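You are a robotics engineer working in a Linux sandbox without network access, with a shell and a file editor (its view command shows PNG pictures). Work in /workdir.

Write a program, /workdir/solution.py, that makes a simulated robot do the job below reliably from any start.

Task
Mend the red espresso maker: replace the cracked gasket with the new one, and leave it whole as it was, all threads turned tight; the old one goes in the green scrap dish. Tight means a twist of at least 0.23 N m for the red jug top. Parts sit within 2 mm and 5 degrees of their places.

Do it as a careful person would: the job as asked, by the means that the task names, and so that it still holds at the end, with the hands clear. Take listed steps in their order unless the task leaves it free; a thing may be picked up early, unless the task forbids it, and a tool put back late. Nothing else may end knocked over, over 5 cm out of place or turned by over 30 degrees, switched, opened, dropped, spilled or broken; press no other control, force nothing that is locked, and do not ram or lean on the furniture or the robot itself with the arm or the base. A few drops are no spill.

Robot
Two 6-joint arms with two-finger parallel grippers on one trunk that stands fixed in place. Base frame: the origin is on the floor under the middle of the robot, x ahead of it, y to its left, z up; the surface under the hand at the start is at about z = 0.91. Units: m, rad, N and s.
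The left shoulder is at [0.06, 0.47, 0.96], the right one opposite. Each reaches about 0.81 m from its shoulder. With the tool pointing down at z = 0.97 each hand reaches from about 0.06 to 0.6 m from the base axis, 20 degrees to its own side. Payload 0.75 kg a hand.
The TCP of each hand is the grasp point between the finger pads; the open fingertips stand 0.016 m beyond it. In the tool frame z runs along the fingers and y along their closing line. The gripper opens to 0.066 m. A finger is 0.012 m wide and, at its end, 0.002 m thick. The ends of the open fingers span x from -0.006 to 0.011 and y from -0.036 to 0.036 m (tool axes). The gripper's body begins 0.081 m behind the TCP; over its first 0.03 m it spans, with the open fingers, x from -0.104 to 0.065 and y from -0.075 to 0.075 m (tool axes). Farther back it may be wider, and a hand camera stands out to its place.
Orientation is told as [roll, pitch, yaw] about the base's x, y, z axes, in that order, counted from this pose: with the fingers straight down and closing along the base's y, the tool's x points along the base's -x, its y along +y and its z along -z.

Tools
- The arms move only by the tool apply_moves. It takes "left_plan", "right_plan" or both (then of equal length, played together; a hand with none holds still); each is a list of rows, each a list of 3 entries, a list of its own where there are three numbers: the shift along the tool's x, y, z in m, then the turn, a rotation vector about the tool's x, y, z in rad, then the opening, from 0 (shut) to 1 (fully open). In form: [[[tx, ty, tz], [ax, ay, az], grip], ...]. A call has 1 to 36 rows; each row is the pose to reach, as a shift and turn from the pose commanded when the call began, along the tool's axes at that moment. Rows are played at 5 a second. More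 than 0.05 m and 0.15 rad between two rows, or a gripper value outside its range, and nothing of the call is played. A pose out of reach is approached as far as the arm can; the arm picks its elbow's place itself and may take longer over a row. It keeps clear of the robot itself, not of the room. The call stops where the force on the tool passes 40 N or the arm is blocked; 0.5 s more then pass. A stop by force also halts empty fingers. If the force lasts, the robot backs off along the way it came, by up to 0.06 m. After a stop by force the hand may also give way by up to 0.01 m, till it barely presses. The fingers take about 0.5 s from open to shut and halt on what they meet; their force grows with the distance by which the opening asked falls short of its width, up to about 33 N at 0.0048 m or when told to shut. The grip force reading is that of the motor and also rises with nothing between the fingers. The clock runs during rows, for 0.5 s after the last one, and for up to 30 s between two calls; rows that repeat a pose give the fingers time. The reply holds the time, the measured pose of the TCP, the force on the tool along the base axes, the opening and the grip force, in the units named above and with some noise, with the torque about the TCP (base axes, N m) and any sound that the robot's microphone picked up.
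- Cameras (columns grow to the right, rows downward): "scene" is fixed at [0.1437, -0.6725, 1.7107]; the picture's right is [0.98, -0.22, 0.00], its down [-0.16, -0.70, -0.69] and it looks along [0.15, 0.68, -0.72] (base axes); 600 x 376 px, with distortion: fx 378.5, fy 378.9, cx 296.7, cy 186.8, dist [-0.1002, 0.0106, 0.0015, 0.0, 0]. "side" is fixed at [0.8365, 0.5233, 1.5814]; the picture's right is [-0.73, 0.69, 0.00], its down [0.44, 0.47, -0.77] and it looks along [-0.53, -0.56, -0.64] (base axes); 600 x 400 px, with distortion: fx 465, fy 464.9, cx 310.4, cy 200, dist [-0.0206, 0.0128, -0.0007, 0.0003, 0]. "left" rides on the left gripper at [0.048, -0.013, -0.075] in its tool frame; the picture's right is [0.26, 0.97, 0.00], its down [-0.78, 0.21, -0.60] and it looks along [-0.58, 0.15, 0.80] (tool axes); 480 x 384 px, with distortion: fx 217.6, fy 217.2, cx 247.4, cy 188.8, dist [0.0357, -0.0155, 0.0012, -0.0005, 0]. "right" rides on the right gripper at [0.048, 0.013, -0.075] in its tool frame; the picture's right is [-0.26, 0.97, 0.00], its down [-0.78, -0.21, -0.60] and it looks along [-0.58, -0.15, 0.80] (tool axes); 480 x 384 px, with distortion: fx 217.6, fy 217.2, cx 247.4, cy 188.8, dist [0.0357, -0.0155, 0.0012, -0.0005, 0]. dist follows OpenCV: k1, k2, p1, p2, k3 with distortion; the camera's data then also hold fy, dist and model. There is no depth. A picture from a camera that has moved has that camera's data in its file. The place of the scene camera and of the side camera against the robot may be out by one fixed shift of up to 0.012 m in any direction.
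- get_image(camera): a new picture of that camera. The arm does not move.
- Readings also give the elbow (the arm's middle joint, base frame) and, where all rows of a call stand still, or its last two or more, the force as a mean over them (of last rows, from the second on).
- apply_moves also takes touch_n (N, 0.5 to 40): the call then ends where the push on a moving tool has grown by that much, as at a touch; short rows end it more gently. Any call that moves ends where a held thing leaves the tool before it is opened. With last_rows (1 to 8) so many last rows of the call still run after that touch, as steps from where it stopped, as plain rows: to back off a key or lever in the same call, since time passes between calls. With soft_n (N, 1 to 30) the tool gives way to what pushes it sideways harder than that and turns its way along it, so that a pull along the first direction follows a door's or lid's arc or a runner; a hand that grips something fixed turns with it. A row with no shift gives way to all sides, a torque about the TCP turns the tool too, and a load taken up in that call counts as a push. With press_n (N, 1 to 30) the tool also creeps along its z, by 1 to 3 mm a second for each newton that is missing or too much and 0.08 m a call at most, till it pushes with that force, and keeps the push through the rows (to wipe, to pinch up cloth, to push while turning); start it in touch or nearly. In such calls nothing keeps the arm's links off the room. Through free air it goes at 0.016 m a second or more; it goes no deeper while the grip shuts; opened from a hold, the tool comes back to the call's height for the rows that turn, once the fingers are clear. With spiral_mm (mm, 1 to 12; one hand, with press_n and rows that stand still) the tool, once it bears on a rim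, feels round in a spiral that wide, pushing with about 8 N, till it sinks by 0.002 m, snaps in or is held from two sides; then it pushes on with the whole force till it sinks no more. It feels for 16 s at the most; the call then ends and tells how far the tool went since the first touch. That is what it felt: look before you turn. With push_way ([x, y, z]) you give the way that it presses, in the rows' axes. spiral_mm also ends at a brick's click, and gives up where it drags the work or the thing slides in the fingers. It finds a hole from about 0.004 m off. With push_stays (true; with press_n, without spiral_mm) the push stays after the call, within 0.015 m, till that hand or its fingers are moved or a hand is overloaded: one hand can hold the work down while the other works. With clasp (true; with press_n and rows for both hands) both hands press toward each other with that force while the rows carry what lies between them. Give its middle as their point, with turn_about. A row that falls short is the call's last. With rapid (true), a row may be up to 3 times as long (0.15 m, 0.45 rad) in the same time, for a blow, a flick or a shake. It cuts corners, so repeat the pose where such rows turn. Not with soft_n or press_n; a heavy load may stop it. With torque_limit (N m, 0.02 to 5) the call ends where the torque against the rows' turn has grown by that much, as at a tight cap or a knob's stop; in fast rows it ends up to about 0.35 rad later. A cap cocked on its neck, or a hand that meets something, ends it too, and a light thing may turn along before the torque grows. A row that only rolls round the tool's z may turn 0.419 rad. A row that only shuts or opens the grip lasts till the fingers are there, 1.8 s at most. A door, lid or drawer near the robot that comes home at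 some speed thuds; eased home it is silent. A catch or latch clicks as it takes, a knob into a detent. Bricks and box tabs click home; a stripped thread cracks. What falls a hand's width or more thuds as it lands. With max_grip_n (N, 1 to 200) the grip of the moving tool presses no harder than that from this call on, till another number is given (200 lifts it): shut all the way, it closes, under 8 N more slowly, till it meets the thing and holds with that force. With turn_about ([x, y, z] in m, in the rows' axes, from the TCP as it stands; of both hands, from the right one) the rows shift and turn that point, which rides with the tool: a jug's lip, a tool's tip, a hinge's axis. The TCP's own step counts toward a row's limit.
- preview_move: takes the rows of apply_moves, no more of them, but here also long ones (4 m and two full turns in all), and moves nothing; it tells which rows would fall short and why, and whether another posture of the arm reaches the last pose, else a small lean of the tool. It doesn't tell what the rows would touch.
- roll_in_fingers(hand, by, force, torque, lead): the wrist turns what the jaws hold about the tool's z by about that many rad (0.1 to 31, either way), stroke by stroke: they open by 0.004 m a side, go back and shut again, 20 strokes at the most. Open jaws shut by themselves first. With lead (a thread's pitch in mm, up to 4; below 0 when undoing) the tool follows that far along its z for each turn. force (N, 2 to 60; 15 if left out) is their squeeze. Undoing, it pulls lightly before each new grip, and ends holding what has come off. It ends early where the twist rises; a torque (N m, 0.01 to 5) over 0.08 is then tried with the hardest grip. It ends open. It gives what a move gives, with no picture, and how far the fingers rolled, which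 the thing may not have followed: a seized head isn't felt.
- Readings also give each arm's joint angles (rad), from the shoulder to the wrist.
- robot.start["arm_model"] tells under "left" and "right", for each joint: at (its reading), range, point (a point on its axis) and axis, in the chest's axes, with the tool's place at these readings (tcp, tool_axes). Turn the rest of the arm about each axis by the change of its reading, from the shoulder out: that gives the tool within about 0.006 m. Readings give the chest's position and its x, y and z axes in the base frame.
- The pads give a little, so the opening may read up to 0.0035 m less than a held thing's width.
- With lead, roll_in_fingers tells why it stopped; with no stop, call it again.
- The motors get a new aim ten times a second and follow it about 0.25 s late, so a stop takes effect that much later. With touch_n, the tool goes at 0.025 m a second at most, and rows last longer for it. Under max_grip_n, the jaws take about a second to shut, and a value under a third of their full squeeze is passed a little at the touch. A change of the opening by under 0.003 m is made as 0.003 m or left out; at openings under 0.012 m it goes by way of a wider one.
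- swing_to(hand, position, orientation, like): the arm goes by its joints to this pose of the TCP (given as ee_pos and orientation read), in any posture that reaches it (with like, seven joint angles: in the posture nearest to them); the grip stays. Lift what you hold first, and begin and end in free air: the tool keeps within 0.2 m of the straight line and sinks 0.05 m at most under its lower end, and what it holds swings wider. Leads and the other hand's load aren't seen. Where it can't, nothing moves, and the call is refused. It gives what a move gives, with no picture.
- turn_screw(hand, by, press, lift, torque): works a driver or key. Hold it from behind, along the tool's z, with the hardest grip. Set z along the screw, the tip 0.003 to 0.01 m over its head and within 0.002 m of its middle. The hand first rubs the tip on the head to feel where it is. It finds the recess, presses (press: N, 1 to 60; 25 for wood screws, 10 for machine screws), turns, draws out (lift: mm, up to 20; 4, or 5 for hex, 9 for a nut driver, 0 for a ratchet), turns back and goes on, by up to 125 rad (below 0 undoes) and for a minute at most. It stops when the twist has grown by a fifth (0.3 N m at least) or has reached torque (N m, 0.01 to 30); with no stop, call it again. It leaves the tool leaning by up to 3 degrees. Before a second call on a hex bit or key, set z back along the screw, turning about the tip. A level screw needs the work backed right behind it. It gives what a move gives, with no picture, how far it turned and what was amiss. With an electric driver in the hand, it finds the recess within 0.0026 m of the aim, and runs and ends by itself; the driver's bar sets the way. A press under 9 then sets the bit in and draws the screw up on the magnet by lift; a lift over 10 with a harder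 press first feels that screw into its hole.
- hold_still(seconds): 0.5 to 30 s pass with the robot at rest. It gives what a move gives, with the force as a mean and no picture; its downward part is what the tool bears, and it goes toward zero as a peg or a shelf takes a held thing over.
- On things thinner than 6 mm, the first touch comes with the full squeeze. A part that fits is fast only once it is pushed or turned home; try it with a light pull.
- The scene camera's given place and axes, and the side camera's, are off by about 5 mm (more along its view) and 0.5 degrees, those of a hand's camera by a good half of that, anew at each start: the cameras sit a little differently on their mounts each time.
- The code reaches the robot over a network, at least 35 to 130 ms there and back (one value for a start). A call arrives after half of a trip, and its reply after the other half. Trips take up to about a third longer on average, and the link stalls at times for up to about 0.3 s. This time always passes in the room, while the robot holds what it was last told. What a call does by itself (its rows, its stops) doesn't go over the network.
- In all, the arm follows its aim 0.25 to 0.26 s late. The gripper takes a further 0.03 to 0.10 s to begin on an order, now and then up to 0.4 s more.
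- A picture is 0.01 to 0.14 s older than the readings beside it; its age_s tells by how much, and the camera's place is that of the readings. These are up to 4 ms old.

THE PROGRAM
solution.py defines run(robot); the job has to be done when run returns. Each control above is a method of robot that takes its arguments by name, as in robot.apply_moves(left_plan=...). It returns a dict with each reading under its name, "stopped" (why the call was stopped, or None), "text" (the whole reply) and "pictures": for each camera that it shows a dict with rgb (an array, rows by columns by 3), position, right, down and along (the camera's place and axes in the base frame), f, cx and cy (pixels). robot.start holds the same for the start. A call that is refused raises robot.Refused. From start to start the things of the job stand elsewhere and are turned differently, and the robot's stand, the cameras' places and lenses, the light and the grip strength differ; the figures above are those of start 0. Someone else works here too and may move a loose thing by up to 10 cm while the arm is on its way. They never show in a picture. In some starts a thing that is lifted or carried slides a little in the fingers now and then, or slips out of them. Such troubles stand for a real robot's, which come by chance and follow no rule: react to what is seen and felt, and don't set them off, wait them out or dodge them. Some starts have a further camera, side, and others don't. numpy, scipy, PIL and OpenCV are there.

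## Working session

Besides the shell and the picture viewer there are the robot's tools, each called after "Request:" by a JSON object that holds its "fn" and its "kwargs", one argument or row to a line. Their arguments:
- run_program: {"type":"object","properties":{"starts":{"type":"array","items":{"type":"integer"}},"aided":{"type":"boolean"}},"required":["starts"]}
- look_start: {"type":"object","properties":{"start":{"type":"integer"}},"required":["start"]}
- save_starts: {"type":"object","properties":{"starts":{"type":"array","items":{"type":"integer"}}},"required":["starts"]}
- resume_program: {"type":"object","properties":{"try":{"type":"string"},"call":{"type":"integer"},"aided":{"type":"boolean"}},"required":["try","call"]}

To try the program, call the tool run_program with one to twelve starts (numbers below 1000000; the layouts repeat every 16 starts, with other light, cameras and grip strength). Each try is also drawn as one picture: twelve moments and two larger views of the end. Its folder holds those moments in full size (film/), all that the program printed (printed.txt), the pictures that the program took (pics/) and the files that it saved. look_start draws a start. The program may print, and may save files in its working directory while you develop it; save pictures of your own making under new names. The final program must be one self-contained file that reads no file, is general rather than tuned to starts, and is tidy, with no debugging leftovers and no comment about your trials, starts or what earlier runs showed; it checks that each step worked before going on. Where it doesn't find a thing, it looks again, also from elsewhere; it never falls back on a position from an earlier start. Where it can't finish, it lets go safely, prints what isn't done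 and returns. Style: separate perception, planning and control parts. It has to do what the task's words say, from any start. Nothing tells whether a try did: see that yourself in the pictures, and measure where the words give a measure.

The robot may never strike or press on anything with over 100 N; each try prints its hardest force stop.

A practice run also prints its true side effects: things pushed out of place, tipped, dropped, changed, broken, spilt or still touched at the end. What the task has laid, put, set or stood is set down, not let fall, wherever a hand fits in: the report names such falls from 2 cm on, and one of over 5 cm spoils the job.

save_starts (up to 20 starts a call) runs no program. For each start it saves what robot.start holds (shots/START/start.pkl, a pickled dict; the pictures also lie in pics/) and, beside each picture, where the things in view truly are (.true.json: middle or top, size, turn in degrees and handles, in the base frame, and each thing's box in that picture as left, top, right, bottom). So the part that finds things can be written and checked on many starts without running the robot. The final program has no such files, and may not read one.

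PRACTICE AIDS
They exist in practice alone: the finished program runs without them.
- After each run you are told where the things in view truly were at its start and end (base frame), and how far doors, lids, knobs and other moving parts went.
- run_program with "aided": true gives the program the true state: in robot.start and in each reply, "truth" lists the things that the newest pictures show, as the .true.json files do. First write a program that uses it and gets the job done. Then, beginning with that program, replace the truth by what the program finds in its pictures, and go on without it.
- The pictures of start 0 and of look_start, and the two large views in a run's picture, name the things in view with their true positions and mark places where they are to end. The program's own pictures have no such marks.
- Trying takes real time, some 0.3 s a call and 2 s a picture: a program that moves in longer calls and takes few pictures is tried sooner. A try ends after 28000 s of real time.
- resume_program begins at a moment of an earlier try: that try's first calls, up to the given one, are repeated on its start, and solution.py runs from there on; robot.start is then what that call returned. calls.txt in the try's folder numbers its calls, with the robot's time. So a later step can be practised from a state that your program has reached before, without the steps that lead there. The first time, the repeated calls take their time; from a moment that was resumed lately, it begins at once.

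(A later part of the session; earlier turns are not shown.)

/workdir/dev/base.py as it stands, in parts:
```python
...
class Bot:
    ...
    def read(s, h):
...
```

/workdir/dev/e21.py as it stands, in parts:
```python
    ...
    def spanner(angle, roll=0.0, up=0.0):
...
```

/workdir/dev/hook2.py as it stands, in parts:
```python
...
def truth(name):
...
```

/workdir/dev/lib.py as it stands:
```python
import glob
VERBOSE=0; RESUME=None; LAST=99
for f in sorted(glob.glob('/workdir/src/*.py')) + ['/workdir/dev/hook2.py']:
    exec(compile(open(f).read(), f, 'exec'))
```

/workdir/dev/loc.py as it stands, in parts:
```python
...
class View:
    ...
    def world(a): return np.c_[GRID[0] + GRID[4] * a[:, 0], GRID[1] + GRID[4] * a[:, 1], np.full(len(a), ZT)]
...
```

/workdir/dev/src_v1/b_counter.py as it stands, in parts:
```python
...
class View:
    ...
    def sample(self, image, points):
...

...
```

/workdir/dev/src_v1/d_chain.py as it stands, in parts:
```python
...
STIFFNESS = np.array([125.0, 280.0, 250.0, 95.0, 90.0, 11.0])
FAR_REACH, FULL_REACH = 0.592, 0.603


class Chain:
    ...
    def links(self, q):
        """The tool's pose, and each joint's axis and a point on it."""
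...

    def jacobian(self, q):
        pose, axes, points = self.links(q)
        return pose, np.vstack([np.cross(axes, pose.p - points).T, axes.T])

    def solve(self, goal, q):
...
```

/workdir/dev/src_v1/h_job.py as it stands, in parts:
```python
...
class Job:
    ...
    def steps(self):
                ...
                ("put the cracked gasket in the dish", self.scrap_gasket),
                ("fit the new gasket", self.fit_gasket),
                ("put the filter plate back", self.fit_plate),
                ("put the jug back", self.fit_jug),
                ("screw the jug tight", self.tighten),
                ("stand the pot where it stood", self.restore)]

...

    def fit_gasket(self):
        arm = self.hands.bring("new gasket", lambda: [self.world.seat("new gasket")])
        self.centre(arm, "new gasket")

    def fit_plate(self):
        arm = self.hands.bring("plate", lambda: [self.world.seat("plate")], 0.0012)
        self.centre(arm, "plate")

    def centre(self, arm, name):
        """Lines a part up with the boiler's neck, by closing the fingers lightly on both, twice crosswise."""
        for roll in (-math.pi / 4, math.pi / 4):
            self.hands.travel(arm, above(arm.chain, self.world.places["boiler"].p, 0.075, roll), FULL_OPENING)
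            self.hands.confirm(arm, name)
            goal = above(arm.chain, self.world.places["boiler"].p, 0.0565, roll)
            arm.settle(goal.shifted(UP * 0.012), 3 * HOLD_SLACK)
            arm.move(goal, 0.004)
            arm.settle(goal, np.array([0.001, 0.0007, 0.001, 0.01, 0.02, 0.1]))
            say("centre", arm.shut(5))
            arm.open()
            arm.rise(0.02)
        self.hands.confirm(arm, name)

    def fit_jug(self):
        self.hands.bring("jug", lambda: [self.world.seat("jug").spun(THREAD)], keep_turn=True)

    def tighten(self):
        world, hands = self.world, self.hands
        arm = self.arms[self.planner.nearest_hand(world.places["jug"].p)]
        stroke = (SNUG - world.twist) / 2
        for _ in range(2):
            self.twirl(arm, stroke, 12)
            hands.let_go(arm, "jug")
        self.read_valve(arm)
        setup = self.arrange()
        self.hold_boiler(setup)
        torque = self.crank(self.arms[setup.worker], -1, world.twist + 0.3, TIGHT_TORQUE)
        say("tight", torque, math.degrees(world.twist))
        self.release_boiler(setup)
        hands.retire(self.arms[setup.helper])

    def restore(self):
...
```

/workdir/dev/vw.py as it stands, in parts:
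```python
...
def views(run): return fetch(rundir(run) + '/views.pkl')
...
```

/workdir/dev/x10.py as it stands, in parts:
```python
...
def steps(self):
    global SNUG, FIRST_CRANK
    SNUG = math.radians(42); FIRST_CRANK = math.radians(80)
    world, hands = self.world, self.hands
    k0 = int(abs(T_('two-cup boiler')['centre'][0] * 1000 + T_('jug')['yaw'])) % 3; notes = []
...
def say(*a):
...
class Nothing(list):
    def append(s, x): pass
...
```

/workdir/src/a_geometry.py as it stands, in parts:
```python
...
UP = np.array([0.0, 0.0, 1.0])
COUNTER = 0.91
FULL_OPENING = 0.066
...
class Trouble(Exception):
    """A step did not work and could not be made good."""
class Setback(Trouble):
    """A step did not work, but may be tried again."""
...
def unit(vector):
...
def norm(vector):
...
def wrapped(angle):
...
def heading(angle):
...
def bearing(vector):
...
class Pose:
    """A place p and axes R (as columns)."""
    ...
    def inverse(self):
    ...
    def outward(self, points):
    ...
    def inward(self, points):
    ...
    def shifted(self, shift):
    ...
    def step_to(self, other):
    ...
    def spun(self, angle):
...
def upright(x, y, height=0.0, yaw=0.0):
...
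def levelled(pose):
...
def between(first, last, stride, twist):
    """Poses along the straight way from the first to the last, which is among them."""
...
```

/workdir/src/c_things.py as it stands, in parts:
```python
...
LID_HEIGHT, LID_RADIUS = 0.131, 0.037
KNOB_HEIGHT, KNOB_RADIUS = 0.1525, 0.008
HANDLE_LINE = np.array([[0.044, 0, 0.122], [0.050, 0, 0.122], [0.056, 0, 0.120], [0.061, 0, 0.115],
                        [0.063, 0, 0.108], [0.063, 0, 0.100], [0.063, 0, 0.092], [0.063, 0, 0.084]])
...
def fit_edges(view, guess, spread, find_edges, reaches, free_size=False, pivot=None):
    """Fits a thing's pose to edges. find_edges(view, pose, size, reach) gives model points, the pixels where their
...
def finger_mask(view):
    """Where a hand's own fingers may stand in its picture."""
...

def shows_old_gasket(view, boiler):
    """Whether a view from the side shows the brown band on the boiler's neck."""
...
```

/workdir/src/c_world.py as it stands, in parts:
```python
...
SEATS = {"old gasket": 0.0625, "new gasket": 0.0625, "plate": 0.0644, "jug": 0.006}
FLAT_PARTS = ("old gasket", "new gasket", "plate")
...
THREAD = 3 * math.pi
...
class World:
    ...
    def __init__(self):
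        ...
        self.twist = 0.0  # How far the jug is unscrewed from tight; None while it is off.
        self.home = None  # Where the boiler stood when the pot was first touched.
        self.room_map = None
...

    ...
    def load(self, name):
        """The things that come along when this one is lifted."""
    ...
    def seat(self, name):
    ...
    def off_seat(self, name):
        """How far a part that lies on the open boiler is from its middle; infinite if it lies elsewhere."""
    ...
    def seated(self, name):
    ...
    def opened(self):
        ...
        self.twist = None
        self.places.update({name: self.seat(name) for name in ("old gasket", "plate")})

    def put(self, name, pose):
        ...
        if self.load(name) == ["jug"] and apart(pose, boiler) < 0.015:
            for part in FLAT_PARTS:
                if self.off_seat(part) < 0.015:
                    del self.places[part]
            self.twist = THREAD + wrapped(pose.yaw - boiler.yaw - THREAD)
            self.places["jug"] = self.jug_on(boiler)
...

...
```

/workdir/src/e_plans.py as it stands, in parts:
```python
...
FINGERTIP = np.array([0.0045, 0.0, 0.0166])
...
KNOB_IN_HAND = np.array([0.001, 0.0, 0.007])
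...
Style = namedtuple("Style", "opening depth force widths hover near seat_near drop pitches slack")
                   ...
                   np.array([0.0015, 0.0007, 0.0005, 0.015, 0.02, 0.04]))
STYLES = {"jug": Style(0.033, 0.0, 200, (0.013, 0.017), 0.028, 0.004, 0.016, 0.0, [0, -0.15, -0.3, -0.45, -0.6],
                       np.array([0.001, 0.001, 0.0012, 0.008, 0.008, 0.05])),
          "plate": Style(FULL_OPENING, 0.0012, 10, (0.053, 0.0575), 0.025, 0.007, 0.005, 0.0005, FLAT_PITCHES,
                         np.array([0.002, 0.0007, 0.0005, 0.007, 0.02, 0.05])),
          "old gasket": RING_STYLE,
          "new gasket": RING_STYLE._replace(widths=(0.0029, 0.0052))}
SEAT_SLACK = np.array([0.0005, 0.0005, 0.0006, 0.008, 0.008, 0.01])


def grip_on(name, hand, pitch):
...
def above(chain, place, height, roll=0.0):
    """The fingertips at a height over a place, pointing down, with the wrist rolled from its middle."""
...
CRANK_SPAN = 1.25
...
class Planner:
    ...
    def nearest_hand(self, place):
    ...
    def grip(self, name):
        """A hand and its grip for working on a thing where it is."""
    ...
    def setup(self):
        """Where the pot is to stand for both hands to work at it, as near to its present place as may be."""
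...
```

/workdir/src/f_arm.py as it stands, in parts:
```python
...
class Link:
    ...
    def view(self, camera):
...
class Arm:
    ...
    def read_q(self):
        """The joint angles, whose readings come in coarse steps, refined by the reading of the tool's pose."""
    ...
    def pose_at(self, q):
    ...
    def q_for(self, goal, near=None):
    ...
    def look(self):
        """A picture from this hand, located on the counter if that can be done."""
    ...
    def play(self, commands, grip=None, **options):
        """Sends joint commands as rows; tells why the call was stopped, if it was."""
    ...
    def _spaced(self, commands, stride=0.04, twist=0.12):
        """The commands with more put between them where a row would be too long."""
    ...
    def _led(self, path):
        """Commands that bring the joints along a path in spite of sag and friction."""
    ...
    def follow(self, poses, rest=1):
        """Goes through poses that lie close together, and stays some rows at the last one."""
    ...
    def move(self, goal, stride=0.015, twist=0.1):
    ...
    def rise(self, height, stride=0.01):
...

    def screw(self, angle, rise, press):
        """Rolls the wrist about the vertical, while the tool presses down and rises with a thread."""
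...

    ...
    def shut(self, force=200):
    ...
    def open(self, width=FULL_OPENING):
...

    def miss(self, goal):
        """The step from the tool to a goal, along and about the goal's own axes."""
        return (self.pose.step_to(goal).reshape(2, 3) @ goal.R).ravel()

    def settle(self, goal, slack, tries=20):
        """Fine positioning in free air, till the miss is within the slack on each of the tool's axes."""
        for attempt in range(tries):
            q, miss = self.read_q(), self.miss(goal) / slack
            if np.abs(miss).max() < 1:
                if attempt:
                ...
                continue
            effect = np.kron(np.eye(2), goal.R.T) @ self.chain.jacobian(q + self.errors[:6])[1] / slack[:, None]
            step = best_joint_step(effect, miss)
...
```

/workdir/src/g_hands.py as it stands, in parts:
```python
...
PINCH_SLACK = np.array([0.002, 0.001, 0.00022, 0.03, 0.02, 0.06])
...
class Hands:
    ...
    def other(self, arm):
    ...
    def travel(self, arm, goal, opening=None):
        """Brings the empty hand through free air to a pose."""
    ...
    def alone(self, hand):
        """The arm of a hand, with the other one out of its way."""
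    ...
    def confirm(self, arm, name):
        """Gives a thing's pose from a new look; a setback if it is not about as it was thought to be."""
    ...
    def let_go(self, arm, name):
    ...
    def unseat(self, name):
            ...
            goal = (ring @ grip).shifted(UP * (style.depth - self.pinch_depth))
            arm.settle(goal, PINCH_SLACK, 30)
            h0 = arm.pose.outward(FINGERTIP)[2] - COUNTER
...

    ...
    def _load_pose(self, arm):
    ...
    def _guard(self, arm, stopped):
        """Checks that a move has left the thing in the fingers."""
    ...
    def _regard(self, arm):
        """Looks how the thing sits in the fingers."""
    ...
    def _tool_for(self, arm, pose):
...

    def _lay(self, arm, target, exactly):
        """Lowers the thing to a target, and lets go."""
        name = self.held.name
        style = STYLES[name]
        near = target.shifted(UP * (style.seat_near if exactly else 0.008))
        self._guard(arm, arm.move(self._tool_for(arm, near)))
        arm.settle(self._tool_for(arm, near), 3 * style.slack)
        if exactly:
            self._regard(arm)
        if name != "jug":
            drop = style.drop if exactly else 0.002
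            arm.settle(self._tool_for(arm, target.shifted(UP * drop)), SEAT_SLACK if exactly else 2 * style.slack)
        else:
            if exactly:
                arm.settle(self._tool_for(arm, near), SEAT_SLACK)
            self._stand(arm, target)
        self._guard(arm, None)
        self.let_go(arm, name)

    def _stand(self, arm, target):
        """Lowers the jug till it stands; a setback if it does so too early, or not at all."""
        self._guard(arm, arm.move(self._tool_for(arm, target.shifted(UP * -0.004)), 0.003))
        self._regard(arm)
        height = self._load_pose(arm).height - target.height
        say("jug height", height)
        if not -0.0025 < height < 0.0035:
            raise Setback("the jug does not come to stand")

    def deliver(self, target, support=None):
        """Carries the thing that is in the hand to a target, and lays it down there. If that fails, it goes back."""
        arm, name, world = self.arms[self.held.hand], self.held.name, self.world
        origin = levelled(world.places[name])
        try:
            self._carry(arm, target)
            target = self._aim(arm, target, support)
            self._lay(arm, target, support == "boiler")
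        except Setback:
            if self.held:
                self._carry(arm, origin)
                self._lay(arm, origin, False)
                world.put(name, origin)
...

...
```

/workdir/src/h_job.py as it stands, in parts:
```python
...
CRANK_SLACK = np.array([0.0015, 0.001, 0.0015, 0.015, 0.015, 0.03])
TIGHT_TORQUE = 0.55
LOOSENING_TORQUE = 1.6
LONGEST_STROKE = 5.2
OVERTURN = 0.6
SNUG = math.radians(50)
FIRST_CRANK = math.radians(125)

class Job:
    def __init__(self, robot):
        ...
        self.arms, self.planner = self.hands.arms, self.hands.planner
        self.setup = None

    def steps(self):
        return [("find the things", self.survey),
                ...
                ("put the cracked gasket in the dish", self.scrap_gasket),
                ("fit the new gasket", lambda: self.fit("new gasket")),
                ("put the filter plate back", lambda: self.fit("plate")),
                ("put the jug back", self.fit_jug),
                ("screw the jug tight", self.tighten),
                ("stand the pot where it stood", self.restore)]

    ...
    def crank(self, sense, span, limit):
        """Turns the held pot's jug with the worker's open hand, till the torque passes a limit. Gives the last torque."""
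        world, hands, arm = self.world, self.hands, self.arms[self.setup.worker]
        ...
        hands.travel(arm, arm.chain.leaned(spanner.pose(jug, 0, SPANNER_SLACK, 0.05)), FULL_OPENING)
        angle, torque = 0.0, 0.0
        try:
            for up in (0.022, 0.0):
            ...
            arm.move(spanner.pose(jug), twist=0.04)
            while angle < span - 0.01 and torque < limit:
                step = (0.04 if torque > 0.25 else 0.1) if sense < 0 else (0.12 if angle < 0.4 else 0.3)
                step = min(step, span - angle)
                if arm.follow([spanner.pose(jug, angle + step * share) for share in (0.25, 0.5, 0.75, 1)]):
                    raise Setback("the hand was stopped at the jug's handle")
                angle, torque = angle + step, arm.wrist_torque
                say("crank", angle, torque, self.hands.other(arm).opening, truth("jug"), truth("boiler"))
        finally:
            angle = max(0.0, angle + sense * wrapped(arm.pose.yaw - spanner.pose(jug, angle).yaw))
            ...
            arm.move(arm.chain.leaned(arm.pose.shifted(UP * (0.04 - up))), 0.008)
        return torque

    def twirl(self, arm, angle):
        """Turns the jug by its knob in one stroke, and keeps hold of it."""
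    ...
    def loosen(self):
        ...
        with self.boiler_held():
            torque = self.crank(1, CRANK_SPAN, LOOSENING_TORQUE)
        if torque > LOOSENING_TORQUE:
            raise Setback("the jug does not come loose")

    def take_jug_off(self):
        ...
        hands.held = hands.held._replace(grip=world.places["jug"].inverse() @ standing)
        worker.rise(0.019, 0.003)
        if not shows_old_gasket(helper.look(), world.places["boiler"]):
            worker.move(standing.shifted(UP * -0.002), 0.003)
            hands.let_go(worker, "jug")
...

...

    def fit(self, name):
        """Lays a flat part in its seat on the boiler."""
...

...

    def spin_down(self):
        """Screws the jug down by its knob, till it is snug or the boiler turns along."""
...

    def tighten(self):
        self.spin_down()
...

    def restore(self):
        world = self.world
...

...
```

```bash
cd /workdir; cat > dev/jt.py <<'E'
exec(open('/workdir/dev/vw.py').read())
for run in sys.argv[1:]:
    try: vs = views(run)
    except Exception as e: print(run, e); continue
    for v in vs:
        t = [t for t in (v.truth or []) if 'red jug' in t['name']]
        if not t or not v.located or v.opening > 0.02: continue
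        t = t[0]; yaw = math.radians(t['yaw'] + 180)
        c = np.array(t['centre'][:2]) - 0.0113 * heading(yaw)[:2]
        g = upright(*c, t['foot_top_z'][0] - 0.959, yaw)
        tool = v.pose @ v.mount.inverse()
        if norm(tool.inward(g.outward([0, 0, KNOB_HEIGHT])) - KNOB_IN_HAND) > 0.015: continue
        a, _, s0 = fit_edges(v, g, [0.01, 0.01, 0.003, 0, 0, 0], jug_edges, (25, 15, 8, 4, 3))
        a, _, s0 = fit_edges(v, a, [0.003, 0.003, 0.003, 0, 0, 0], jug_edges, (15, 8, 4, 3))
        print(run, v.n, v.camera, 'h %.1f' % (a.height * 1000), 'up in tool', (tool.R[2, :2] * 1000).round(0), 'yaw %.0f' % math.degrees(wrapped(yaw - v.tool.yaw)), 'share %.2f' % s0, 'body in tool', (tool.inward(a.outward([0, 0, 0.115])) * 1000).round(2), 'truth tilt', t['tilt'])
E
python3 dev/jt.py 049_start4 049_start6 049_start3 048_start1 048_start2 048_start3 043_start11 043_start14 043_start6 042_start3 2>&1 | cut -c1-160
```

```text
049_start4 26 left h 8.1 up in tool [  3. -14.] yaw -73 share 0.94 body in tool [ 0.76  0.2  44.42] truth tilt 1
049_start4 30 left h 0.5 up in tool [-6.  4.] yaw -73 share 0.92 body in tool [ 1.1  -0.12 44.23] truth tilt 0
049_start4 118 left h -1.1 up in tool [ 1. -5.] yaw -47 share 1.00 body in tool [ 0.67  0.34 44.14] truth tilt 0
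049_start4 122 left h -49.2 up in tool [-10.  -2.] yaw -48 share 1.00 body in tool [ 1.12  0.15 44.31] truth tilt 0
049_start4 161 left h 20.0 up in tool [ 6. -2.] yaw 44 share 1.00 body in tool [ 0.69  0.19 51.32] truth tilt 0
049_start4 164 left h 21.1 up in tool [ 2. -0.] yaw 45 share 1.00 body in tool [ 0.74  0.13 51.29] truth tilt 0
049_start4 170 left h 6.8 up in tool [-7. -2.] yaw 44 share 1.00 body in tool [ 0.99  0.03 51.24] truth tilt 0
049_start4 325 left h -3.9 up in tool [-2.  2.] yaw -47 share 1.00 body in tool [ 0.7   0.05 45.69] truth tilt 0
049_start4 329 left h -49.6 up in tool [-11.   9.] yaw -48 share 1.00 body in tool [ 1.08 -0.09 45.57] truth tilt 0
049_start4 402 left h 26.3 up in tool [1. 7.] yaw 46 share 1.00 body in tool [ 0.54 -0.2  45.72] truth tilt 0
049_start4 405 left h 19.4 up in tool [4. 0.] yaw 46 share 1.00 body in tool [ 0.5  -0.17 45.7 ] truth tilt 0
049_start4 415 left h 6.8 up in tool [-19.  -0.] yaw 46 share 1.00 body in tool [ 1.   -0.08 45.58] truth tilt 0
049_start6 25 left h 8.9 up in tool [ 8. -1.] yaw -120 share 0.89 body in tool [ 0.7   0.04 45.45] truth tilt 0
049_start6 31 left h 0.3 up in tool [-5.  8.] yaw -120 share 0.89 body in tool [ 1.1  -0.14 45.32] truth tilt 0
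049_start6 106 left h 25.6 up in tool [-6.  6.] yaw -61 share 0.88 body in tool [ 1.01  0.08 41.51] truth tilt 0
049_start6 158 left h 6.9 up in tool [9. 5.] yaw -106 share 0.88 body in tool [ 0.56 -0.05 44.43] truth tilt 0
049_start6 162 left h 0.9 up in tool [-7.  1.] yaw -106 share 0.88 body in tool [ 1.02  0.06 44.28] truth tilt 0
049_start6 272 left h 28.0 up in tool [-11.   6.] yaw -52 share 1.00 body in tool [ 1.66  0.1  41.21] truth tilt 0
049_start3 24 left h 6.3 up in tool [-141.    2.] yaw -76 share 0.91 body in tool [ 5.93  0.12 44.48] truth tilt 0
049_start3 29 left h 0.6 up in tool [-157.    0.] yaw -76 share 0.89 body in tool [ 6.41  0.15 44.44] truth tilt 0
049_start3 106 left h -2.0 up in tool [-3. -5.] yaw 6 share 0.92 body in tool [ 0.83  0.19 42.92] truth tilt 0
049_start3 110 left h -49.0 up in tool [-12.  -1.] yaw 6 share 0.92 body in tool [ 1.29  0.11 42.81] truth tilt 0
049_start3 206 left h 27.6 up in tool [6. 9.] yaw 15 share 0.85 body in tool [ 0.92 -0.14 44.5 ] truth tilt 0
049_start3 209 left h 23.1 up in tool [7. 3.] yaw 16 share 0.87 body in tool [ 0.88 -0.08 44.56] truth tilt 0
049_start3 223 left h 6.6 up in tool [ 5. -8.] yaw 15 share 0.88 body in tool [ 0.79  0.43 44.44] truth tilt 0
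049_start3 369 left h -2.2 up in tool [-13.   6.] yaw -9 share 0.97 body in tool [ 1.09 -0.16 43.  ] truth tilt 0
049_start3 373 left h -49.1 up in tool [-18.  12.] yaw -9 share 0.97 body in tool [ 1.62 -0.27 43.07] truth tilt 1
049_start3 390 left h 27.5 up in tool [-4. 11.] yaw 0 share 0.85 body in tool [ 1.31 -0.07 45.17] truth tilt 1
049_start3 393 left h 19.2 up in tool [1. 8.] yaw 1 share 0.85 body in tool [ 1.26  0.   45.5 ] truth tilt 0
049_start3 401 left h 9.0 up in tool [ -1. -14.] yaw 1 share 0.87 body in tool [ 1.22  0.28 45.54] truth tilt 1
048_start1 26 left h 6.1 up in tool [15. -4.] yaw -44 share 1.00 body in tool [ 0.69  0.2  45.17] truth tilt 1
048_start1 31 left h 0.5 up in tool [-5.  2.] yaw -44 share 1.00 body in tool [ 1.21  0.04 45.01] truth tilt 0
048_start1 109 left h -1.0 up in tool [-19.  14.] yaw 22 share 0.93 body in tool [ 1.28 -0.43 42.19] truth tilt 0
048_start1 113 left h -48.2 up in tool [-21.  19.] yaw 23 share 0.93 body in tool [ 1.83 -0.48 42.16] truth tilt 1
048_start1 359 left h 27.4 up in tool [-7.  8.] yaw 30 share 0.90 body in tool [ 1.31  0.04 45.09] truth tilt 1
048_start1 363 left h 19.9 up in tool [4. 4.] yaw 30 share 0.91 body in tool [ 1.12  0.13 45.3 ] truth tilt 0
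048_start1 374 left h 6.7 up in tool [14. -9.] yaw 29 share 0.87 body in tool [ 0.72  0.52 45.29] truth tilt 0
048_start2 25 left h 8.8 up in tool [10. -1.] yaw -90 share 0.93 body in tool [ 1.67  0.17 44.2 ] truth tilt 0
048_start2 29 left h 0.3 up in tool [-7.  7.] yaw -90 share 0.94 body in tool [ 2.16 -0.13 44.01] truth tilt 0
048_start2 101 left h -3.6 up in tool [-2. -3.] yaw -35 share 0.97 body in tool [ 0.66  0.2  45.5 ] truth tilt 0
048_start2 105 left h -49.2 up in tool [-11.  -2.] yaw -35 share 0.97 body in tool [ 0.95  0.2  45.47] truth tilt 0
048_start2 125 left h 28.8 up in tool [-2.  7.] yaw 46 share 1.00 body in tool [ 1.21  0.01 44.66] truth tilt 0
048_start2 128 left h 22.7 up in tool [-6.  3.] yaw 45 share 1.00 body in tool [ 1.25  0.02 44.62] truth tilt 0
048_start2 134 left h 6.9 up in tool [-13.  -3.] yaw 45 share 0.99 body in tool [ 1.58  0.25 44.74] truth tilt 0
048_start3 24 left h 6.7 up in tool [-140.   -3.] yaw -76 share 0.86 body in tool [ 6.67  0.16 44.87] truth tilt 0
048_start3 29 left h 0.6 up in tool [-158.   -3.] yaw -76 share 0.86 body in tool [ 7.23  0.19 44.67] truth tilt 0
048_start3 101 left h -2.2 up in tool [-1. -8.] yaw 6 share 0.92 body in tool [ 0.98  0.25 42.82] truth tilt 0
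048_start3 105 left h -48.6 up in tool [-15.   1.] yaw 6 share 0.92 body in tool [ 1.86  0.1  42.76] truth tilt 1
048_start3 247 left h 28.3 up in tool [-14.  -0.] yaw 15 share 0.88 body in tool [ 2.31  0.09 45.46] truth tilt 1
048_start3 250 left h 19.5 up in tool [-6. -1.] yaw 15 share 0.90 body in tool [ 2.18  0.08 45.32] truth tilt 0
048_start3 259 left h 6.7 up in tool [ 2. -8.] yaw 15 share 0.90 body in tool [ 1.99  0.2  45.38] truth tilt 1
043_start11 24 left h 3.3 up in tool [26.  2.] yaw -121 share 0.90 body in tool [ 0.69  0.21 45.03] truth tilt 1
043_start11 28 left h 0.5 up in tool [-4. -1.] yaw -121 share 0.88 body in tool [ 1.39  0.04 44.69] truth tilt 0
043_start11 101 left h -1.4 up in tool [-13.  -9.] yaw -29 share 1.00 body in tool [ 1.2   0.24 44.5 ] truth tilt 1
043_start11 105 left h -49.0 up in tool [-10.  -0.] yaw -29 share 1.00 body in tool [ 1.6   0.15 44.56] truth tilt 1
043_start11 262 left h 25.7 up in tool [-4. 15.] yaw 28 share 0.97 body in tool [ 1.26 -0.04 44.65] truth tilt 1
043_start11 265 left h 20.3 up in tool [ 3. 12.] yaw 29 share 0.99 body in tool [ 1.12 -0.02 44.82] truth tilt 1
043_start11 279 left h 7.2 up in tool [ -8. -13.] yaw 28 share 0.99 body in tool [ 1.47  0.43 44.76] truth tilt 0
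043_start11 368 left h 11.8 up in tool [ 7. -5.] yaw -121 share 0.87 body in tool [ 1.19 -0.17 44.23] truth tilt 0
043_start11 372 left h 0.5 up in tool [-10.   2.] yaw -120 share 0.87 body in tool [ 1.89 -0.27 44.17] truth tilt 0
043_start11 388 left h 6.6 up in tool [6. 9.] yaw -121 share 0.87 body in tool [ 0.98 -0.06 44.49] truth tilt 1
043_start11 392 left h 0.2 up in tool [-16.  -2.] yaw -121 share 0.83 body in tool [ 1.57  0.11 44.41] truth tilt 0
043_start14 25 left h 4.1 up in tool [-137.  -16.] yaw -60 share 0.82 body in tool [ 4.85  0.24 43.69] truth tilt 1
043_start14 31 left h 0.5 up in tool [-149.    6.] yaw -60 share 0.75 body in tool [ 5.31 -0.17 43.64] truth tilt 0
043_start14 132 left h 6.9 up in tool [4. 3.] yaw -60 share 1.00 body in tool [ 0.3  -0.07 45.55] truth tilt 0
043_start14 137 left h 5.4 up in tool [-20.   6.] yaw -60 share 1.00 body in tool [ 0.87 -0.14 45.3 ] truth tilt 1
043_start14 143 left h 5.3 up in tool [ 1. -2.] yaw -59 share 0.98 body in tool [ 0.49  0.13 45.48] truth tilt 0
043_start14 176 left h -2.7 up in tool [-13.   9.] yaw 97 share 0.92 body in tool [ 1.34 -0.36 43.52] truth tilt 0
043_start14 180 left h -49.0 up in tool [-24.  13.] yaw 97 share 0.92 body in tool [ 1.74 -0.5  43.43] truth tilt 0
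043_start14 344 left h 28.4 up in tool [-7.  9.] yaw 107 share 0.89 body in tool [ 1.33  0.01 44.58] truth tilt 1
043_start14 347 left h 19.7 up in tool [-4. 10.] yaw 106 share 0.89 body in tool [ 1.29  0.01 44.62] truth tilt 1
043_start14 354 left h 6.6 up in tool [ 12. -13.] yaw 106 share 0.90 body in tool [ 0.82  0.55 44.78] truth tilt 0
043_start14 404 left h 4.8 up in tool [ 10. -10.] yaw -14 share 0.96 body in tool [ 0.55  0.11 44.72] truth tilt 1
043_start14 408 left h 0.5 up in tool [-4. 10.] yaw -14 share 0.95 body in tool [ 0.91 -0.35 44.51] truth tilt 0
043_start14 483 left h 6.2 up in tool [-140.    4.] yaw -60 share 0.90 body in tool [ 6.61  0.1  45.  ] truth tilt 1
043_start14 487 left h -0.2 up in tool [-156.   -6.] yaw -61 share 0.89 body in tool [ 7.03  0.21 44.94] truth tilt 0
043_start14 502 left h 7.6 up in tool [-148.  -17.] yaw -76 share 0.76 body in tool [ 5.59  0.31 44.88] truth tilt 1
043_start14 507 left h -0.0 up in tool [-148.    7.] yaw -76 share 0.75 body in tool [ 5.62 -0.18 44.48] truth tilt 0
043_start6 27 left h 7.9 up in tool [13. -6.] yaw -120 share 0.89 body in tool [ 0.61  0.19 44.45] truth tilt 1
043_start6 32 left h 0.3 up in tool [-3.  2.] yaw -120 share 0.89 body in tool [ 1.09 -0.02 44.33] truth tilt 0
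043_start6 109 left h -0.5 up in tool [-3. -4.] yaw -52 share 1.00 body in tool [ 0.65  0.14 44.62] truth tilt 0
043_start6 113 left h -49.1 up in tool [-15.   2.] yaw -52 share 1.00 body in tool [ 1.12  0.06 44.38] truth tilt 0
043_start6 272 left h 27.0 up in tool [ 4. -1.] yaw 15 share 0.94 body in tool [ 0.79  0.05 43.58] truth tilt 0
043_start6 275 left h 20.7 up in tool [ 4. -1.] yaw 15 share 0.94 body in tool [ 0.77  0.03 43.62] truth tilt 0
043_start6 278 left h 6.8 up in tool [ -4. -18.] yaw 15 share 0.94 body in tool [ 1.03  0.67 43.65] truth tilt 0
043_start6 376 left h 9.1 up in tool [5. 4.] yaw -136 share 0.87 body in tool [ 0.41 -0.06 43.97] truth tilt 0
043_start6 382 left h -0.0 up in tool [-7. -1.] yaw -136 share 0.87 body in tool [ 0.77  0.11 43.88] truth tilt 0
043_start6 398 left h 6.7 up in tool [14. -3.] yaw -135 share 0.87 body in tool [ 0.06  0.15 45.08] truth tilt 1
043_start6 402 left h -0.3 up in tool [-0.  5.] yaw -136 share 0.87 body in tool [ 0.43 -0.05 45.01] truth tilt 0
042_start3 24 left h 5.9 up in tool [-137.    2.] yaw -76 share 0.89 body in tool [ 5.6   0.09 44.1 ] truth tilt 0
042_start3 30 left h 1.0 up in tool [-155.    3.] yaw -76 share 0.89 body in tool [ 6.24  0.06 43.97] truth tilt 0
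042_start3 106 left h 0.1 up in tool [-4.  3.] yaw 13 share 0.90 body in tool [ 1.65 -0.03 45.35] truth tilt 0
042_start3 110 left h -48.9 up in tool [-15.   8.] yaw 13 share 0.90 body in tool [ 2.22 -0.2  45.31] truth tilt 0
042_start3 296 left h 27.9 up in tool [-2.  5.] yaw 16 share 0.86 body in tool [ 0.71  0.1  44.6 ] truth tilt 0
042_start3 300 left h 21.1 up in tool [ 6. -2.] yaw 16 share 0.85 body in tool [ 0.56  0.21 44.6 ] truth tilt 0
042_start3 307 left h 6.9 up in tool [16. -7.] yaw 16 share 0.88 body in tool [ 0.23  0.27 44.58] truth tilt 0
042_start3 386 left h 5.9 up in tool [-132.   -6.] yaw -60 share 0.91 body in tool [ 6.13  0.24 44.24] truth tilt 1
042_start3 392 left h 1.0 up in tool [-161.    1.] yaw -60 share 0.96 body in tool [ 6.83  0.14 43.9 ] truth tilt 0
```

```bash
cd /workdir; cp -r src dev/src_v2; python3 - <<'E'
import re
def sub(f, a, b):
    s = open(f).read(); assert s.count(a) == 1, (f, a, s.count(a)); open(f, 'w').write(s.replace(a, b))

# kinematics
sub('src/d_chain.py', '''    def jacobian(self, q):
        pose, axes, points = self.links(q)
        return pose, np.vstack([np.cross(axes, pose.p - points).T, axes.T])
''', '''    def jacobian(self, q, point=TCP):
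        """The tool's pose, and how each joint shifts and turns a point of the tool."""
        pose, axes, points = self.links(q)
        return pose, np.vstack([np.cross(axes, pose.outward(point) - points).T, axes.T])

    def hinged(self, q, point, height):
        """The joint angles at which a point of the tool is higher by so much, with only the shoulder turned."""
        return q + np.eye(6)[1] * height / self.jacobian(q, point)[1][2, 1]
''')
sub('src/d_chain.py', 'FAR_REACH, FULL_REACH = 0.592, 0.603\n', 'FAR_REACH, FULL_REACH = 0.592, 0.603\nTCP = np.zeros(3)\n')

# arm
sub('src/f_arm.py', '''    def screw(self''', '''    def hinge(self, point, height):
        """Raises or lowers a point of the tool by the shoulder alone. The other joints stay stuck, so nothing strays."""
        q = self.read_q()
        shares = np.linspace(0, 1, 2 + int(abs(height) / 0.003))[1:]
        commands = self._spaced(self._led([self.chain.hinged(q, point, share * height) for share in shares]))
        return self.play(commands + commands[-1:])

    def screw(self''')
sub('src/f_arm.py', '''    def miss(self, goal):
        """The step from the tool to a goal, along and about the goal's own axes."""
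        return (self.pose.step_to(goal).reshape(2, 3) @ goal.R).ravel()

    def settle(self, goal, slack, tries=20):
        """Fine positioning in free air, till the miss is within the slack on each of the tool's axes."""
        for attempt in range(tries):
            q, miss = self.read_q(), self.miss(goal) / slack
''', '''    def miss(self, goal, point=TCP):
        """The step that a point of the tool lacks to a goal, along and about the goal's own axes."""
        return ((self.pose @ Pose(point)).step_to(goal @ Pose(point)).reshape(2, 3) @ goal.R).ravel()

    def settle(self, goal, slack, point=TCP, tries=20):
        """Fine positioning in free air, till a point of the tool misses by less than the slack on each of its axes."""
        for attempt in range(tries):
            q, miss = self.read_q(), self.miss(goal, point) / slack
''')
sub('src/f_arm.py', 'self.chain.jacobian(q + self.errors[:6])[1] / slack[:, None]', 'self.chain.jacobian(q + self.errors[:6], point)[1] / slack[:, None]')

# hands
sub('src/g_hands.py', 'arm.settle(goal, PINCH_SLACK, 30)', 'arm.settle(goal, PINCH_SLACK, tries=30)')
s = open('src/g_hands.py').read()
a, b = s.index('    def _lay(self'), s.index('    def deliver(self')
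s = s[:a] + '''    def _lay(self, arm, target, exactly):
        """Lowers the thing to a target, and lets go."""
        name = self.held.name
        (self._stand if name == "jug" else self._lay_flat)(arm, target, exactly)
        self._guard(arm, None)
        self.let_go(arm, name)

    def _lay_flat(self, arm, target, exactly):
        style = STYLES[self.held.name]
        near = target.shifted(UP * (style.seat_near if exactly else 0.008))
        self._guard(arm, arm.move(self._tool_for(arm, near)))
        arm.settle(self._tool_for(arm, near), 3 * style.slack)
        if exactly:
            self._regard(arm)
        drop = style.drop if exactly else 0.002
        arm.settle(self._tool_for(arm, target.shifted(UP * drop)), SEAT_SLACK if exactly else 2 * style.slack)

    def _line_up(self, arm, pose, slack):
        """Brings the jug to where the shoulder alone can lower it through a pose. Gives its collar's place in the hand."""
        collar = self.held.grip.inward(UP * COLLAR_HEIGHT)
        hover = arm.pose_at(arm.chain.hinged(arm.q_for(self._tool_for(arm, pose))[0], collar, 0.01))
        if norm(arm.miss(hover, collar)[:3]) > 0.003:
            self._guard(arm, arm.move(hover))
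        arm.settle(hover, slack, collar, 30)
        return collar

    def _stand(self, arm, target, exactly):
        """Lowers the jug till it stands; a setback if it does so too early, or not at all. Its collar has less than a
        millimetre of play round the parts on the boiler, and must not push them aside."""
        level = target.shifted(UP * (STYLES["jug"].seat_near if exactly else 0.0))
        collar = self._line_up(arm, level, 5 * COLLAR_SLACK)
        if exactly:
            self._regard(arm)
            collar = self._line_up(arm, level, COLLAR_SLACK)
        self._guard(arm, arm.hinge(collar, target.height - 0.004 - self._load_pose(arm).height))
        self._regard(arm)
        height = self._load_pose(arm).height - target.height
        say("jug height", height)
        if not -0.0025 < height < 0.0035:
            raise Setback("the jug does not come to stand")

''' + s[b:]
open('src/g_hands.py', 'w').write(s)
sub('src/g_hands.py', '''        origin = levelled(world.places[name])
        try:
''', '''        origin = levelled(world.places[name])
        if "boiler" in world.load(name):
            target = target.shifted(UP * (origin.height - target.height))
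        try:
''')
sub('src/e_plans.py', 'Style(0.033, 0.0, 200, (0.013, 0.017), 0.028, 0.004, 0.016, 0.0,', 'Style(0.033, 0.0, 200, (0.013, 0.017), 0.028, 0.004, 0.007, 0.0,')
sub('src/e_plans.py', 'SEAT_SLACK = np.array([0.0005, 0.0005, 0.0006, 0.008, 0.008, 0.01])\n', 'SEAT_SLACK = np.array([0.0005, 0.0005, 0.0006, 0.008, 0.008, 0.01])\nCOLLAR_SLACK = np.array([0.0003, 0.0003, 0.0012, 0.008, 0.008, 0.015])\n')
sub('src/c_things.py', 'KNOB_HEIGHT, KNOB_RADIUS = 0.1525, 0.008\n', 'KNOB_HEIGHT, COLLAR_HEIGHT = 0.1525, 0.049\n')

# world
sub('src/c_world.py', '''        self.home = None''', '''        self.shut_in = ["old gasket", "plate"]
        self.home = None''')
sub('src/c_world.py', 'for name in ("old gasket", "plate")})', 'for name in self.shut_in})')
sub('src/c_world.py', '''            for part in FLAT_PARTS:
                if self.off_seat(part) < 0.015:
                    del self.places[part]
''', '''            self.shut_in = [part for part in FLAT_PARTS if self.off_seat(part) < 0.015]
            for part in self.shut_in:
                del self.places[part]
''')
open('src/c_things.py', 'a').write('''
def stays_behind(before, after, boiler, lift):
    """Whether, between two views from the side, the boiler has stayed where it stood rather than risen by a lift."""
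    toward = bearing(before.pose.p - boiler.p)
    wall = np.array([[boiler.p + (0.0385 - 0.15 * height) * heading(toward + angle) + UP * height
                      for angle in np.linspace(-1.3, 1.3, 40)] for height in np.arange(-0.008, 0.036, 0.001)])
    free = np.all([before.sample(finger_mask(before), wall + UP * rise) == 0 for rise in (0, lift)], (0, 1))

    def pattern(view, rise):
        light = view.sample(np.log(view.light + 0.1 * view.level), wall[:, free] + UP * rise)
        return unit((light - light.mean(0)).ravel())

    say("likeness", int(free.sum()), float(pattern(before, 0) @ pattern(after, 0)), float(pattern(before, 0) @ pattern(after, lift)))
    return pattern(before, 0) @ pattern(after, 0) > pattern(before, 0) @ pattern(after, lift)

''')
E
grep -n "KNOB_RADIUS\|LID_RADIUS\|LID_HEIGHT" src/*.py; python3 dev/vw.py 049_start4 114 114 2 1
```

```text
src/c_things.py:9:LID_HEIGHT, LID_RADIUS = 0.131, 0.037
```

View /workdir/pics/m.png

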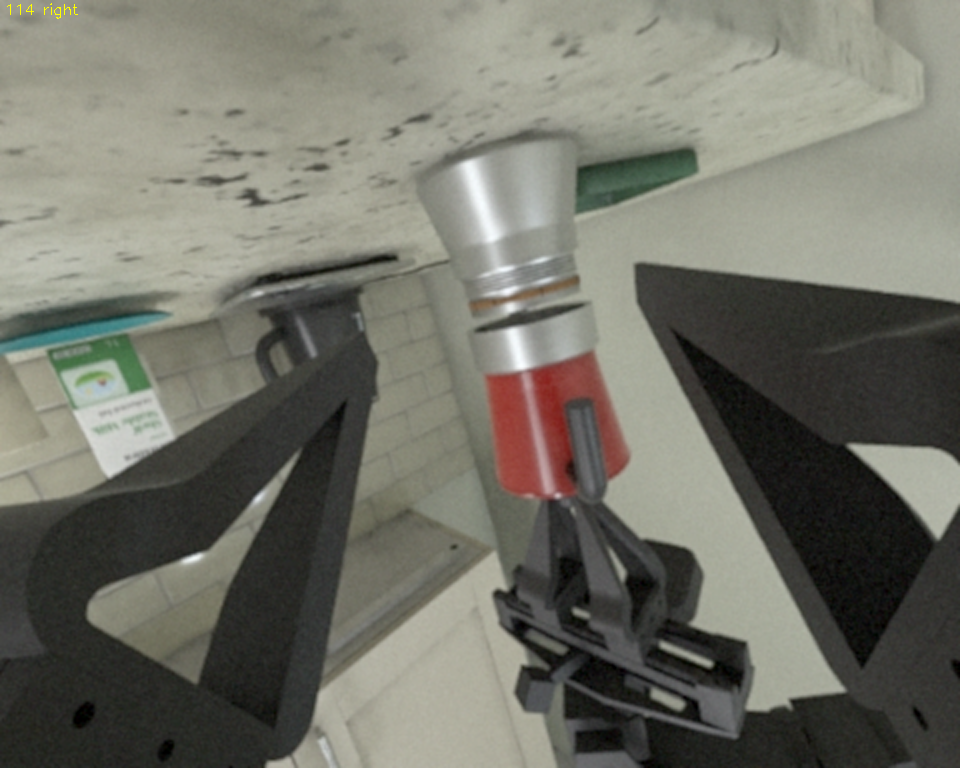

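```bash
cd /workdir; python3 - <<'E'
def sub(f, a, b):
    s = open(f).read(); assert s.count(a) == 1, (f, a, s.count(a)); open(f, 'w').write(s.replace(a, b))
sub('src/c_things.py', 'LID_HEIGHT, LID_RADIUS = 0.131, 0.037\n', '')
J = 'src/h_job.py'
sub(J, '''TIGHT_TORQUE = 0.55
LOOSENING_TORQUE = 1.6
''', '''CENTRING_SLACK = np.array([0.0015, 0.00015, 0.0006, 0.012, 0.035, 0.05])
SEAL_TORQUE, TIGHT_TORQUE, LOOSENING_TORQUE = 0.18, 0.5, 1.6
SEALING_ATTEMPTS = 6
''')
sub(J, '''SNUG = math.radians(50)
FIRST_CRANK = math.radians(125)''', '''SNUG = math.radians(42)
FIRST_CRANK = math.radians(80)''')
sub(J, '''                ("fit the new gasket", lambda: self.fit("new gasket")),
                ("put the filter plate back", lambda: self.fit("plate")),
                ("put the jug back", self.fit_jug),
                ("screw the jug tight", self.tighten),
''', '''                ("fit the new gasket", self.fit_gasket),
                ("put the filter plate back", self.fit_plate),
                ("screw the jug on tight", self.seal),
''')
sub(J, '''till the torque passes a limit. Gives the last torque."""''', '''till the torque passes a limit. Gives the torque at each step."""''')
sub(J, "        angle, torque = 0.0, 0.0\n", "        angle, torques = 0.0, [0.0]\n")
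sub(J, '''            while angle < span - 0.01 and torque < limit:
                step = (0.04 if torque > 0.25 else 0.1) if sense < 0 else (0.12 if angle < 0.4 else 0.3)
                step = min(step, span - angle)
                if arm.follow([spanner.pose(jug, angle + step * share) for share in (0.25, 0.5, 0.75, 1)]):
                    raise Setback("the hand was stopped at the jug's handle")
                angle, torque = angle + step, arm.wrist_torque
                say("crank", angle, torque, self.hands.other(arm).opening, truth("jug"), truth("boiler"))
''', '''            while angle < span - 0.01 and torques[-1] < limit:
                sealing = world.twist + sense * angle < 0.5
                step = min((0.05 if sense < 0 else 0.12) * (1 if sealing else 2.5), span - angle)
                if arm.follow(between(spanner.pose(jug, angle), spanner.pose(jug, angle + step), 1, 0.04)):
                    raise Setback("the hand was stopped at the jug's handle")
                angle += step
                torques.append(arm.wrist_torque)
                say("crank", torques[-1])
''')
sub(J, '''        return torque

    def twirl''', '''        return torques

    def twirl''')
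sub(J, '''            torque = self.crank(1, CRANK_SPAN, LOOSENING_TORQUE)
        if torque > LOOSENING_TORQUE:''', '''            torques = self.crank(1, CRANK_SPAN, LOOSENING_TORQUE)
        if torques[-1] > LOOSENING_TORQUE:''')
sub(J, '''        worker.rise(0.019, 0.003)
        if not shows_old_gasket(helper.look(), world.places["boiler"]):
''', '''        before = helper.look()
        worker.rise(0.019, 0.003)
        if not stays_behind(before, helper.look(), world.places["boiler"], worker.pose.height - standing.height):
''')
s = open(J).read()
a, b = s.index('    def fit(self, name)'), s.index('    def spin_down(self')
s = s[:a] + '''    def fit_gasket(self):
        world, name = self.world, "new gasket"
        if world.off_seat(name) > 0.004:
            self.hands.bring(name, [world.seat(name)], "boiler")
        if world.off_seat(name) < 0.004 and not world.seated(name):
            self.centre(name)
        if not world.seated(name):
            raise Setback("the new gasket does not lie in its seat")

    def fit_plate(self):
        world = self.world
        if world.off_seat("plate") > 0.004:
            self.hands.bring("plate", [world.seat("plate")], "boiler")
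        if world.off_seat("plate") < 0.004:
            self.centre("plate")
        if not world.seated("plate"):
            raise Setback("the filter plate does not lie in its seat")

    def centre(self, name):
        """Lines a part up with the boiler's neck, by closing the fingers lightly on both, twice crosswise. The plate is
        narrower than the neck, so each time the fingers then rise straight up and close on it alone."""
        world, hands = self.world, self.hands
        arm = hands.alone(self.planner.nearest_hand(world.places["boiler"].p))
        for roll in (math.copysign(math.pi / 2, world.places["boiler"].p[1]), 0.0):
            hands.travel(arm, above(arm.chain, world.places["boiler"].p, 0.08, roll), FULL_OPENING)
            middle = (hands.confirm(arm, name).p + world.places["boiler"].p) / 2
            goal = above(arm.chain, middle, 0.0555, roll)
            arm.settle(goal.shifted(UP * 0.016), 3 * HOLD_SLACK, FINGERTIP)
            arm.move(goal, 0.004)
            arm.settle(goal, np.array([0.0015, 0.0007, 0.0012, 0.01, 0.02, 0.1]), FINGERTIP)
            arm.shut(5)
            say("centre", arm.opening)
            if name == "plate":
                goal = arm.pose.shifted(UP * (COUNTER + SEATS[name] - arm.pose.outward(FINGERTIP)[2]))
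                arm.open()
                arm.hinge(FINGERTIP, goal.height - arm.pose.height)
                if arm.settle(goal, CENTRING_SLACK, FINGERTIP, 30):
                    arm.shut(5)
                    say("centre", arm.opening, (arm.miss(goal, FINGERTIP) * 1000).round(2))
            arm.open()
            arm.rise(0.02)
        hands.confirm(arm, name)

    def fit_jug(self):
        """Stands the jug on the boiler, turned so that it will come tight as it was."""
        world, hands = self.world, self.hands
        if world.twist is None:
            if not self.centred:
                self.fit_plate()
            self.centred = False
            self.read_valve(hands.alone(self.planner.nearest_hand(world.places["boiler"].p)))
            hands.bring("jug", [world.seat("jug").spun(THREAD)], "boiler", keep_turn=True)

''' + s[b:]
a, b = s.index('    def tighten(self'), s.index('    def restore(self')
s = s[:a] + '''    def tighten(self, overrun):
        """Turns the jug home, and at most so far beyond. Tells whether it has sealed: the torque has to build up over
        the last degrees and stay, and the jug has to end as it was on the boiler."""
        world = self.world
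        self.spin_down()
        self.arrange()
        with self.boiler_held():
            torques = self.crank(-1, world.twist + overrun, TIGHT_TORQUE)
        self.read_valve(self.arms[self.setup.worker])
        say("tight", math.degrees(world.twist), world.places["jug"].height)
        if world.twist > 0.17 and torques[-1] < TIGHT_TORQUE:
            raise Setback("the jug is not yet home")
        return min(torques[-5:]) > SEAL_TORQUE and max(torques[-2:]) > 0.3 and abs(world.twist) < 0.17

    def seal(self):
        """Closes the pot. If it does not seal, it is opened and the parts are lined up anew."""
        for attempts_left in reversed(range(SEALING_ATTEMPTS)):
            self.persist(self.fit_jug)
            if self.persist(lambda: self.tighten(0.35 if attempts_left else math.inf)):
                return
            if attempts_left:
                say("NOT SEALED")
                self.persist(self.take_jug_off)
        print("The jug is turned as far as it goes, but it does not feel sealed.")

''' + s[b:]
s = s.replace('''        self.setup = None
''', '''        self.setup = None
        self.centred = False  # Whether nothing has come near the plate since it was centred.
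''').replace('''            raise Setback("the filter plate does not lie in its seat")
''', '''            raise Setback("the filter plate does not lie in its seat")
        self.centred = True
''')
open(J, 'w').write(s)
s = open('src/c_things.py').read()
a, b = s.index('def shows_old_gasket'), s.index('def stays_behind')
open('src/c_things.py', 'w').write(s[:a] + s[b:])
E
sed -n '/def persist/,/def withdraw/p' src/h_job.py
```

```text
    def persist(self, step):
        """Does a step, which takes up its work again wherever a setback has left it."""
        for attempts_left in reversed(range(6)):
            try:
                return step()
            except Setback as setback:
                say("SETBACK", setback)
                self.hands.set_down()
                if not attempts_left:
                    raise
                if isinstance(setback, Missing):
                    self.hands.search(setback.name)

    def withdraw(self):
```

```bash
cd /workdir; df -h . | tail -1; du -sh runs; ls runs/049_start4/pics | head -8; ls runs/049_start4/pics | wc -l; head -20 runs/049_start4/calls.txt | cut -c1-100; python3 - <<'E'
def sub(f, a, b):
    s = open(f).read(); assert s.count(a) == 1, (f, a, s.count(a)); open(f, 'w').write(s.replace(a, b))
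J = '/workdir/src/h_job.py'
sub(J, '''                if not attempts_left:
                    raise
''', '''                if not attempts_left:
                    raise Trouble(str(setback))
''')
sub(J, "(math.copysign(math.pi / 2, world.places[\"boiler\"].p[1]), 0.0)", "(math.pi / 2, 0.0)")
E
```

```text
/dev/vda        252G  9.5G   72G  12% /
7.7G	runs
000_left.json
000_left.png
000_right.json
000_right.png
000_scene.json
000_scene.png
000_side.json
000_side.png
200
1 1.8 s swing_to
2 1.9 s get_image
3 4.2 s swing_to
4 4.2 s get_image
5 6.8 s swing_to
6 6.9 s get_image
7 9.4 s swing_to
8 9.5 s get_image
9 11.8 s swing_to
10 11.8 s get_image
11 14.5 s swing_to
12 14.6 s get_image
13 18.6 s swing_to
14 18.7 s get_image
15 23.3 s swing_to
16 24.8 s swing_to
17 26.2 s apply_moves
18 26.3 s get_image
19 28.1 s apply_moves
20 28.9 s apply_moves
```

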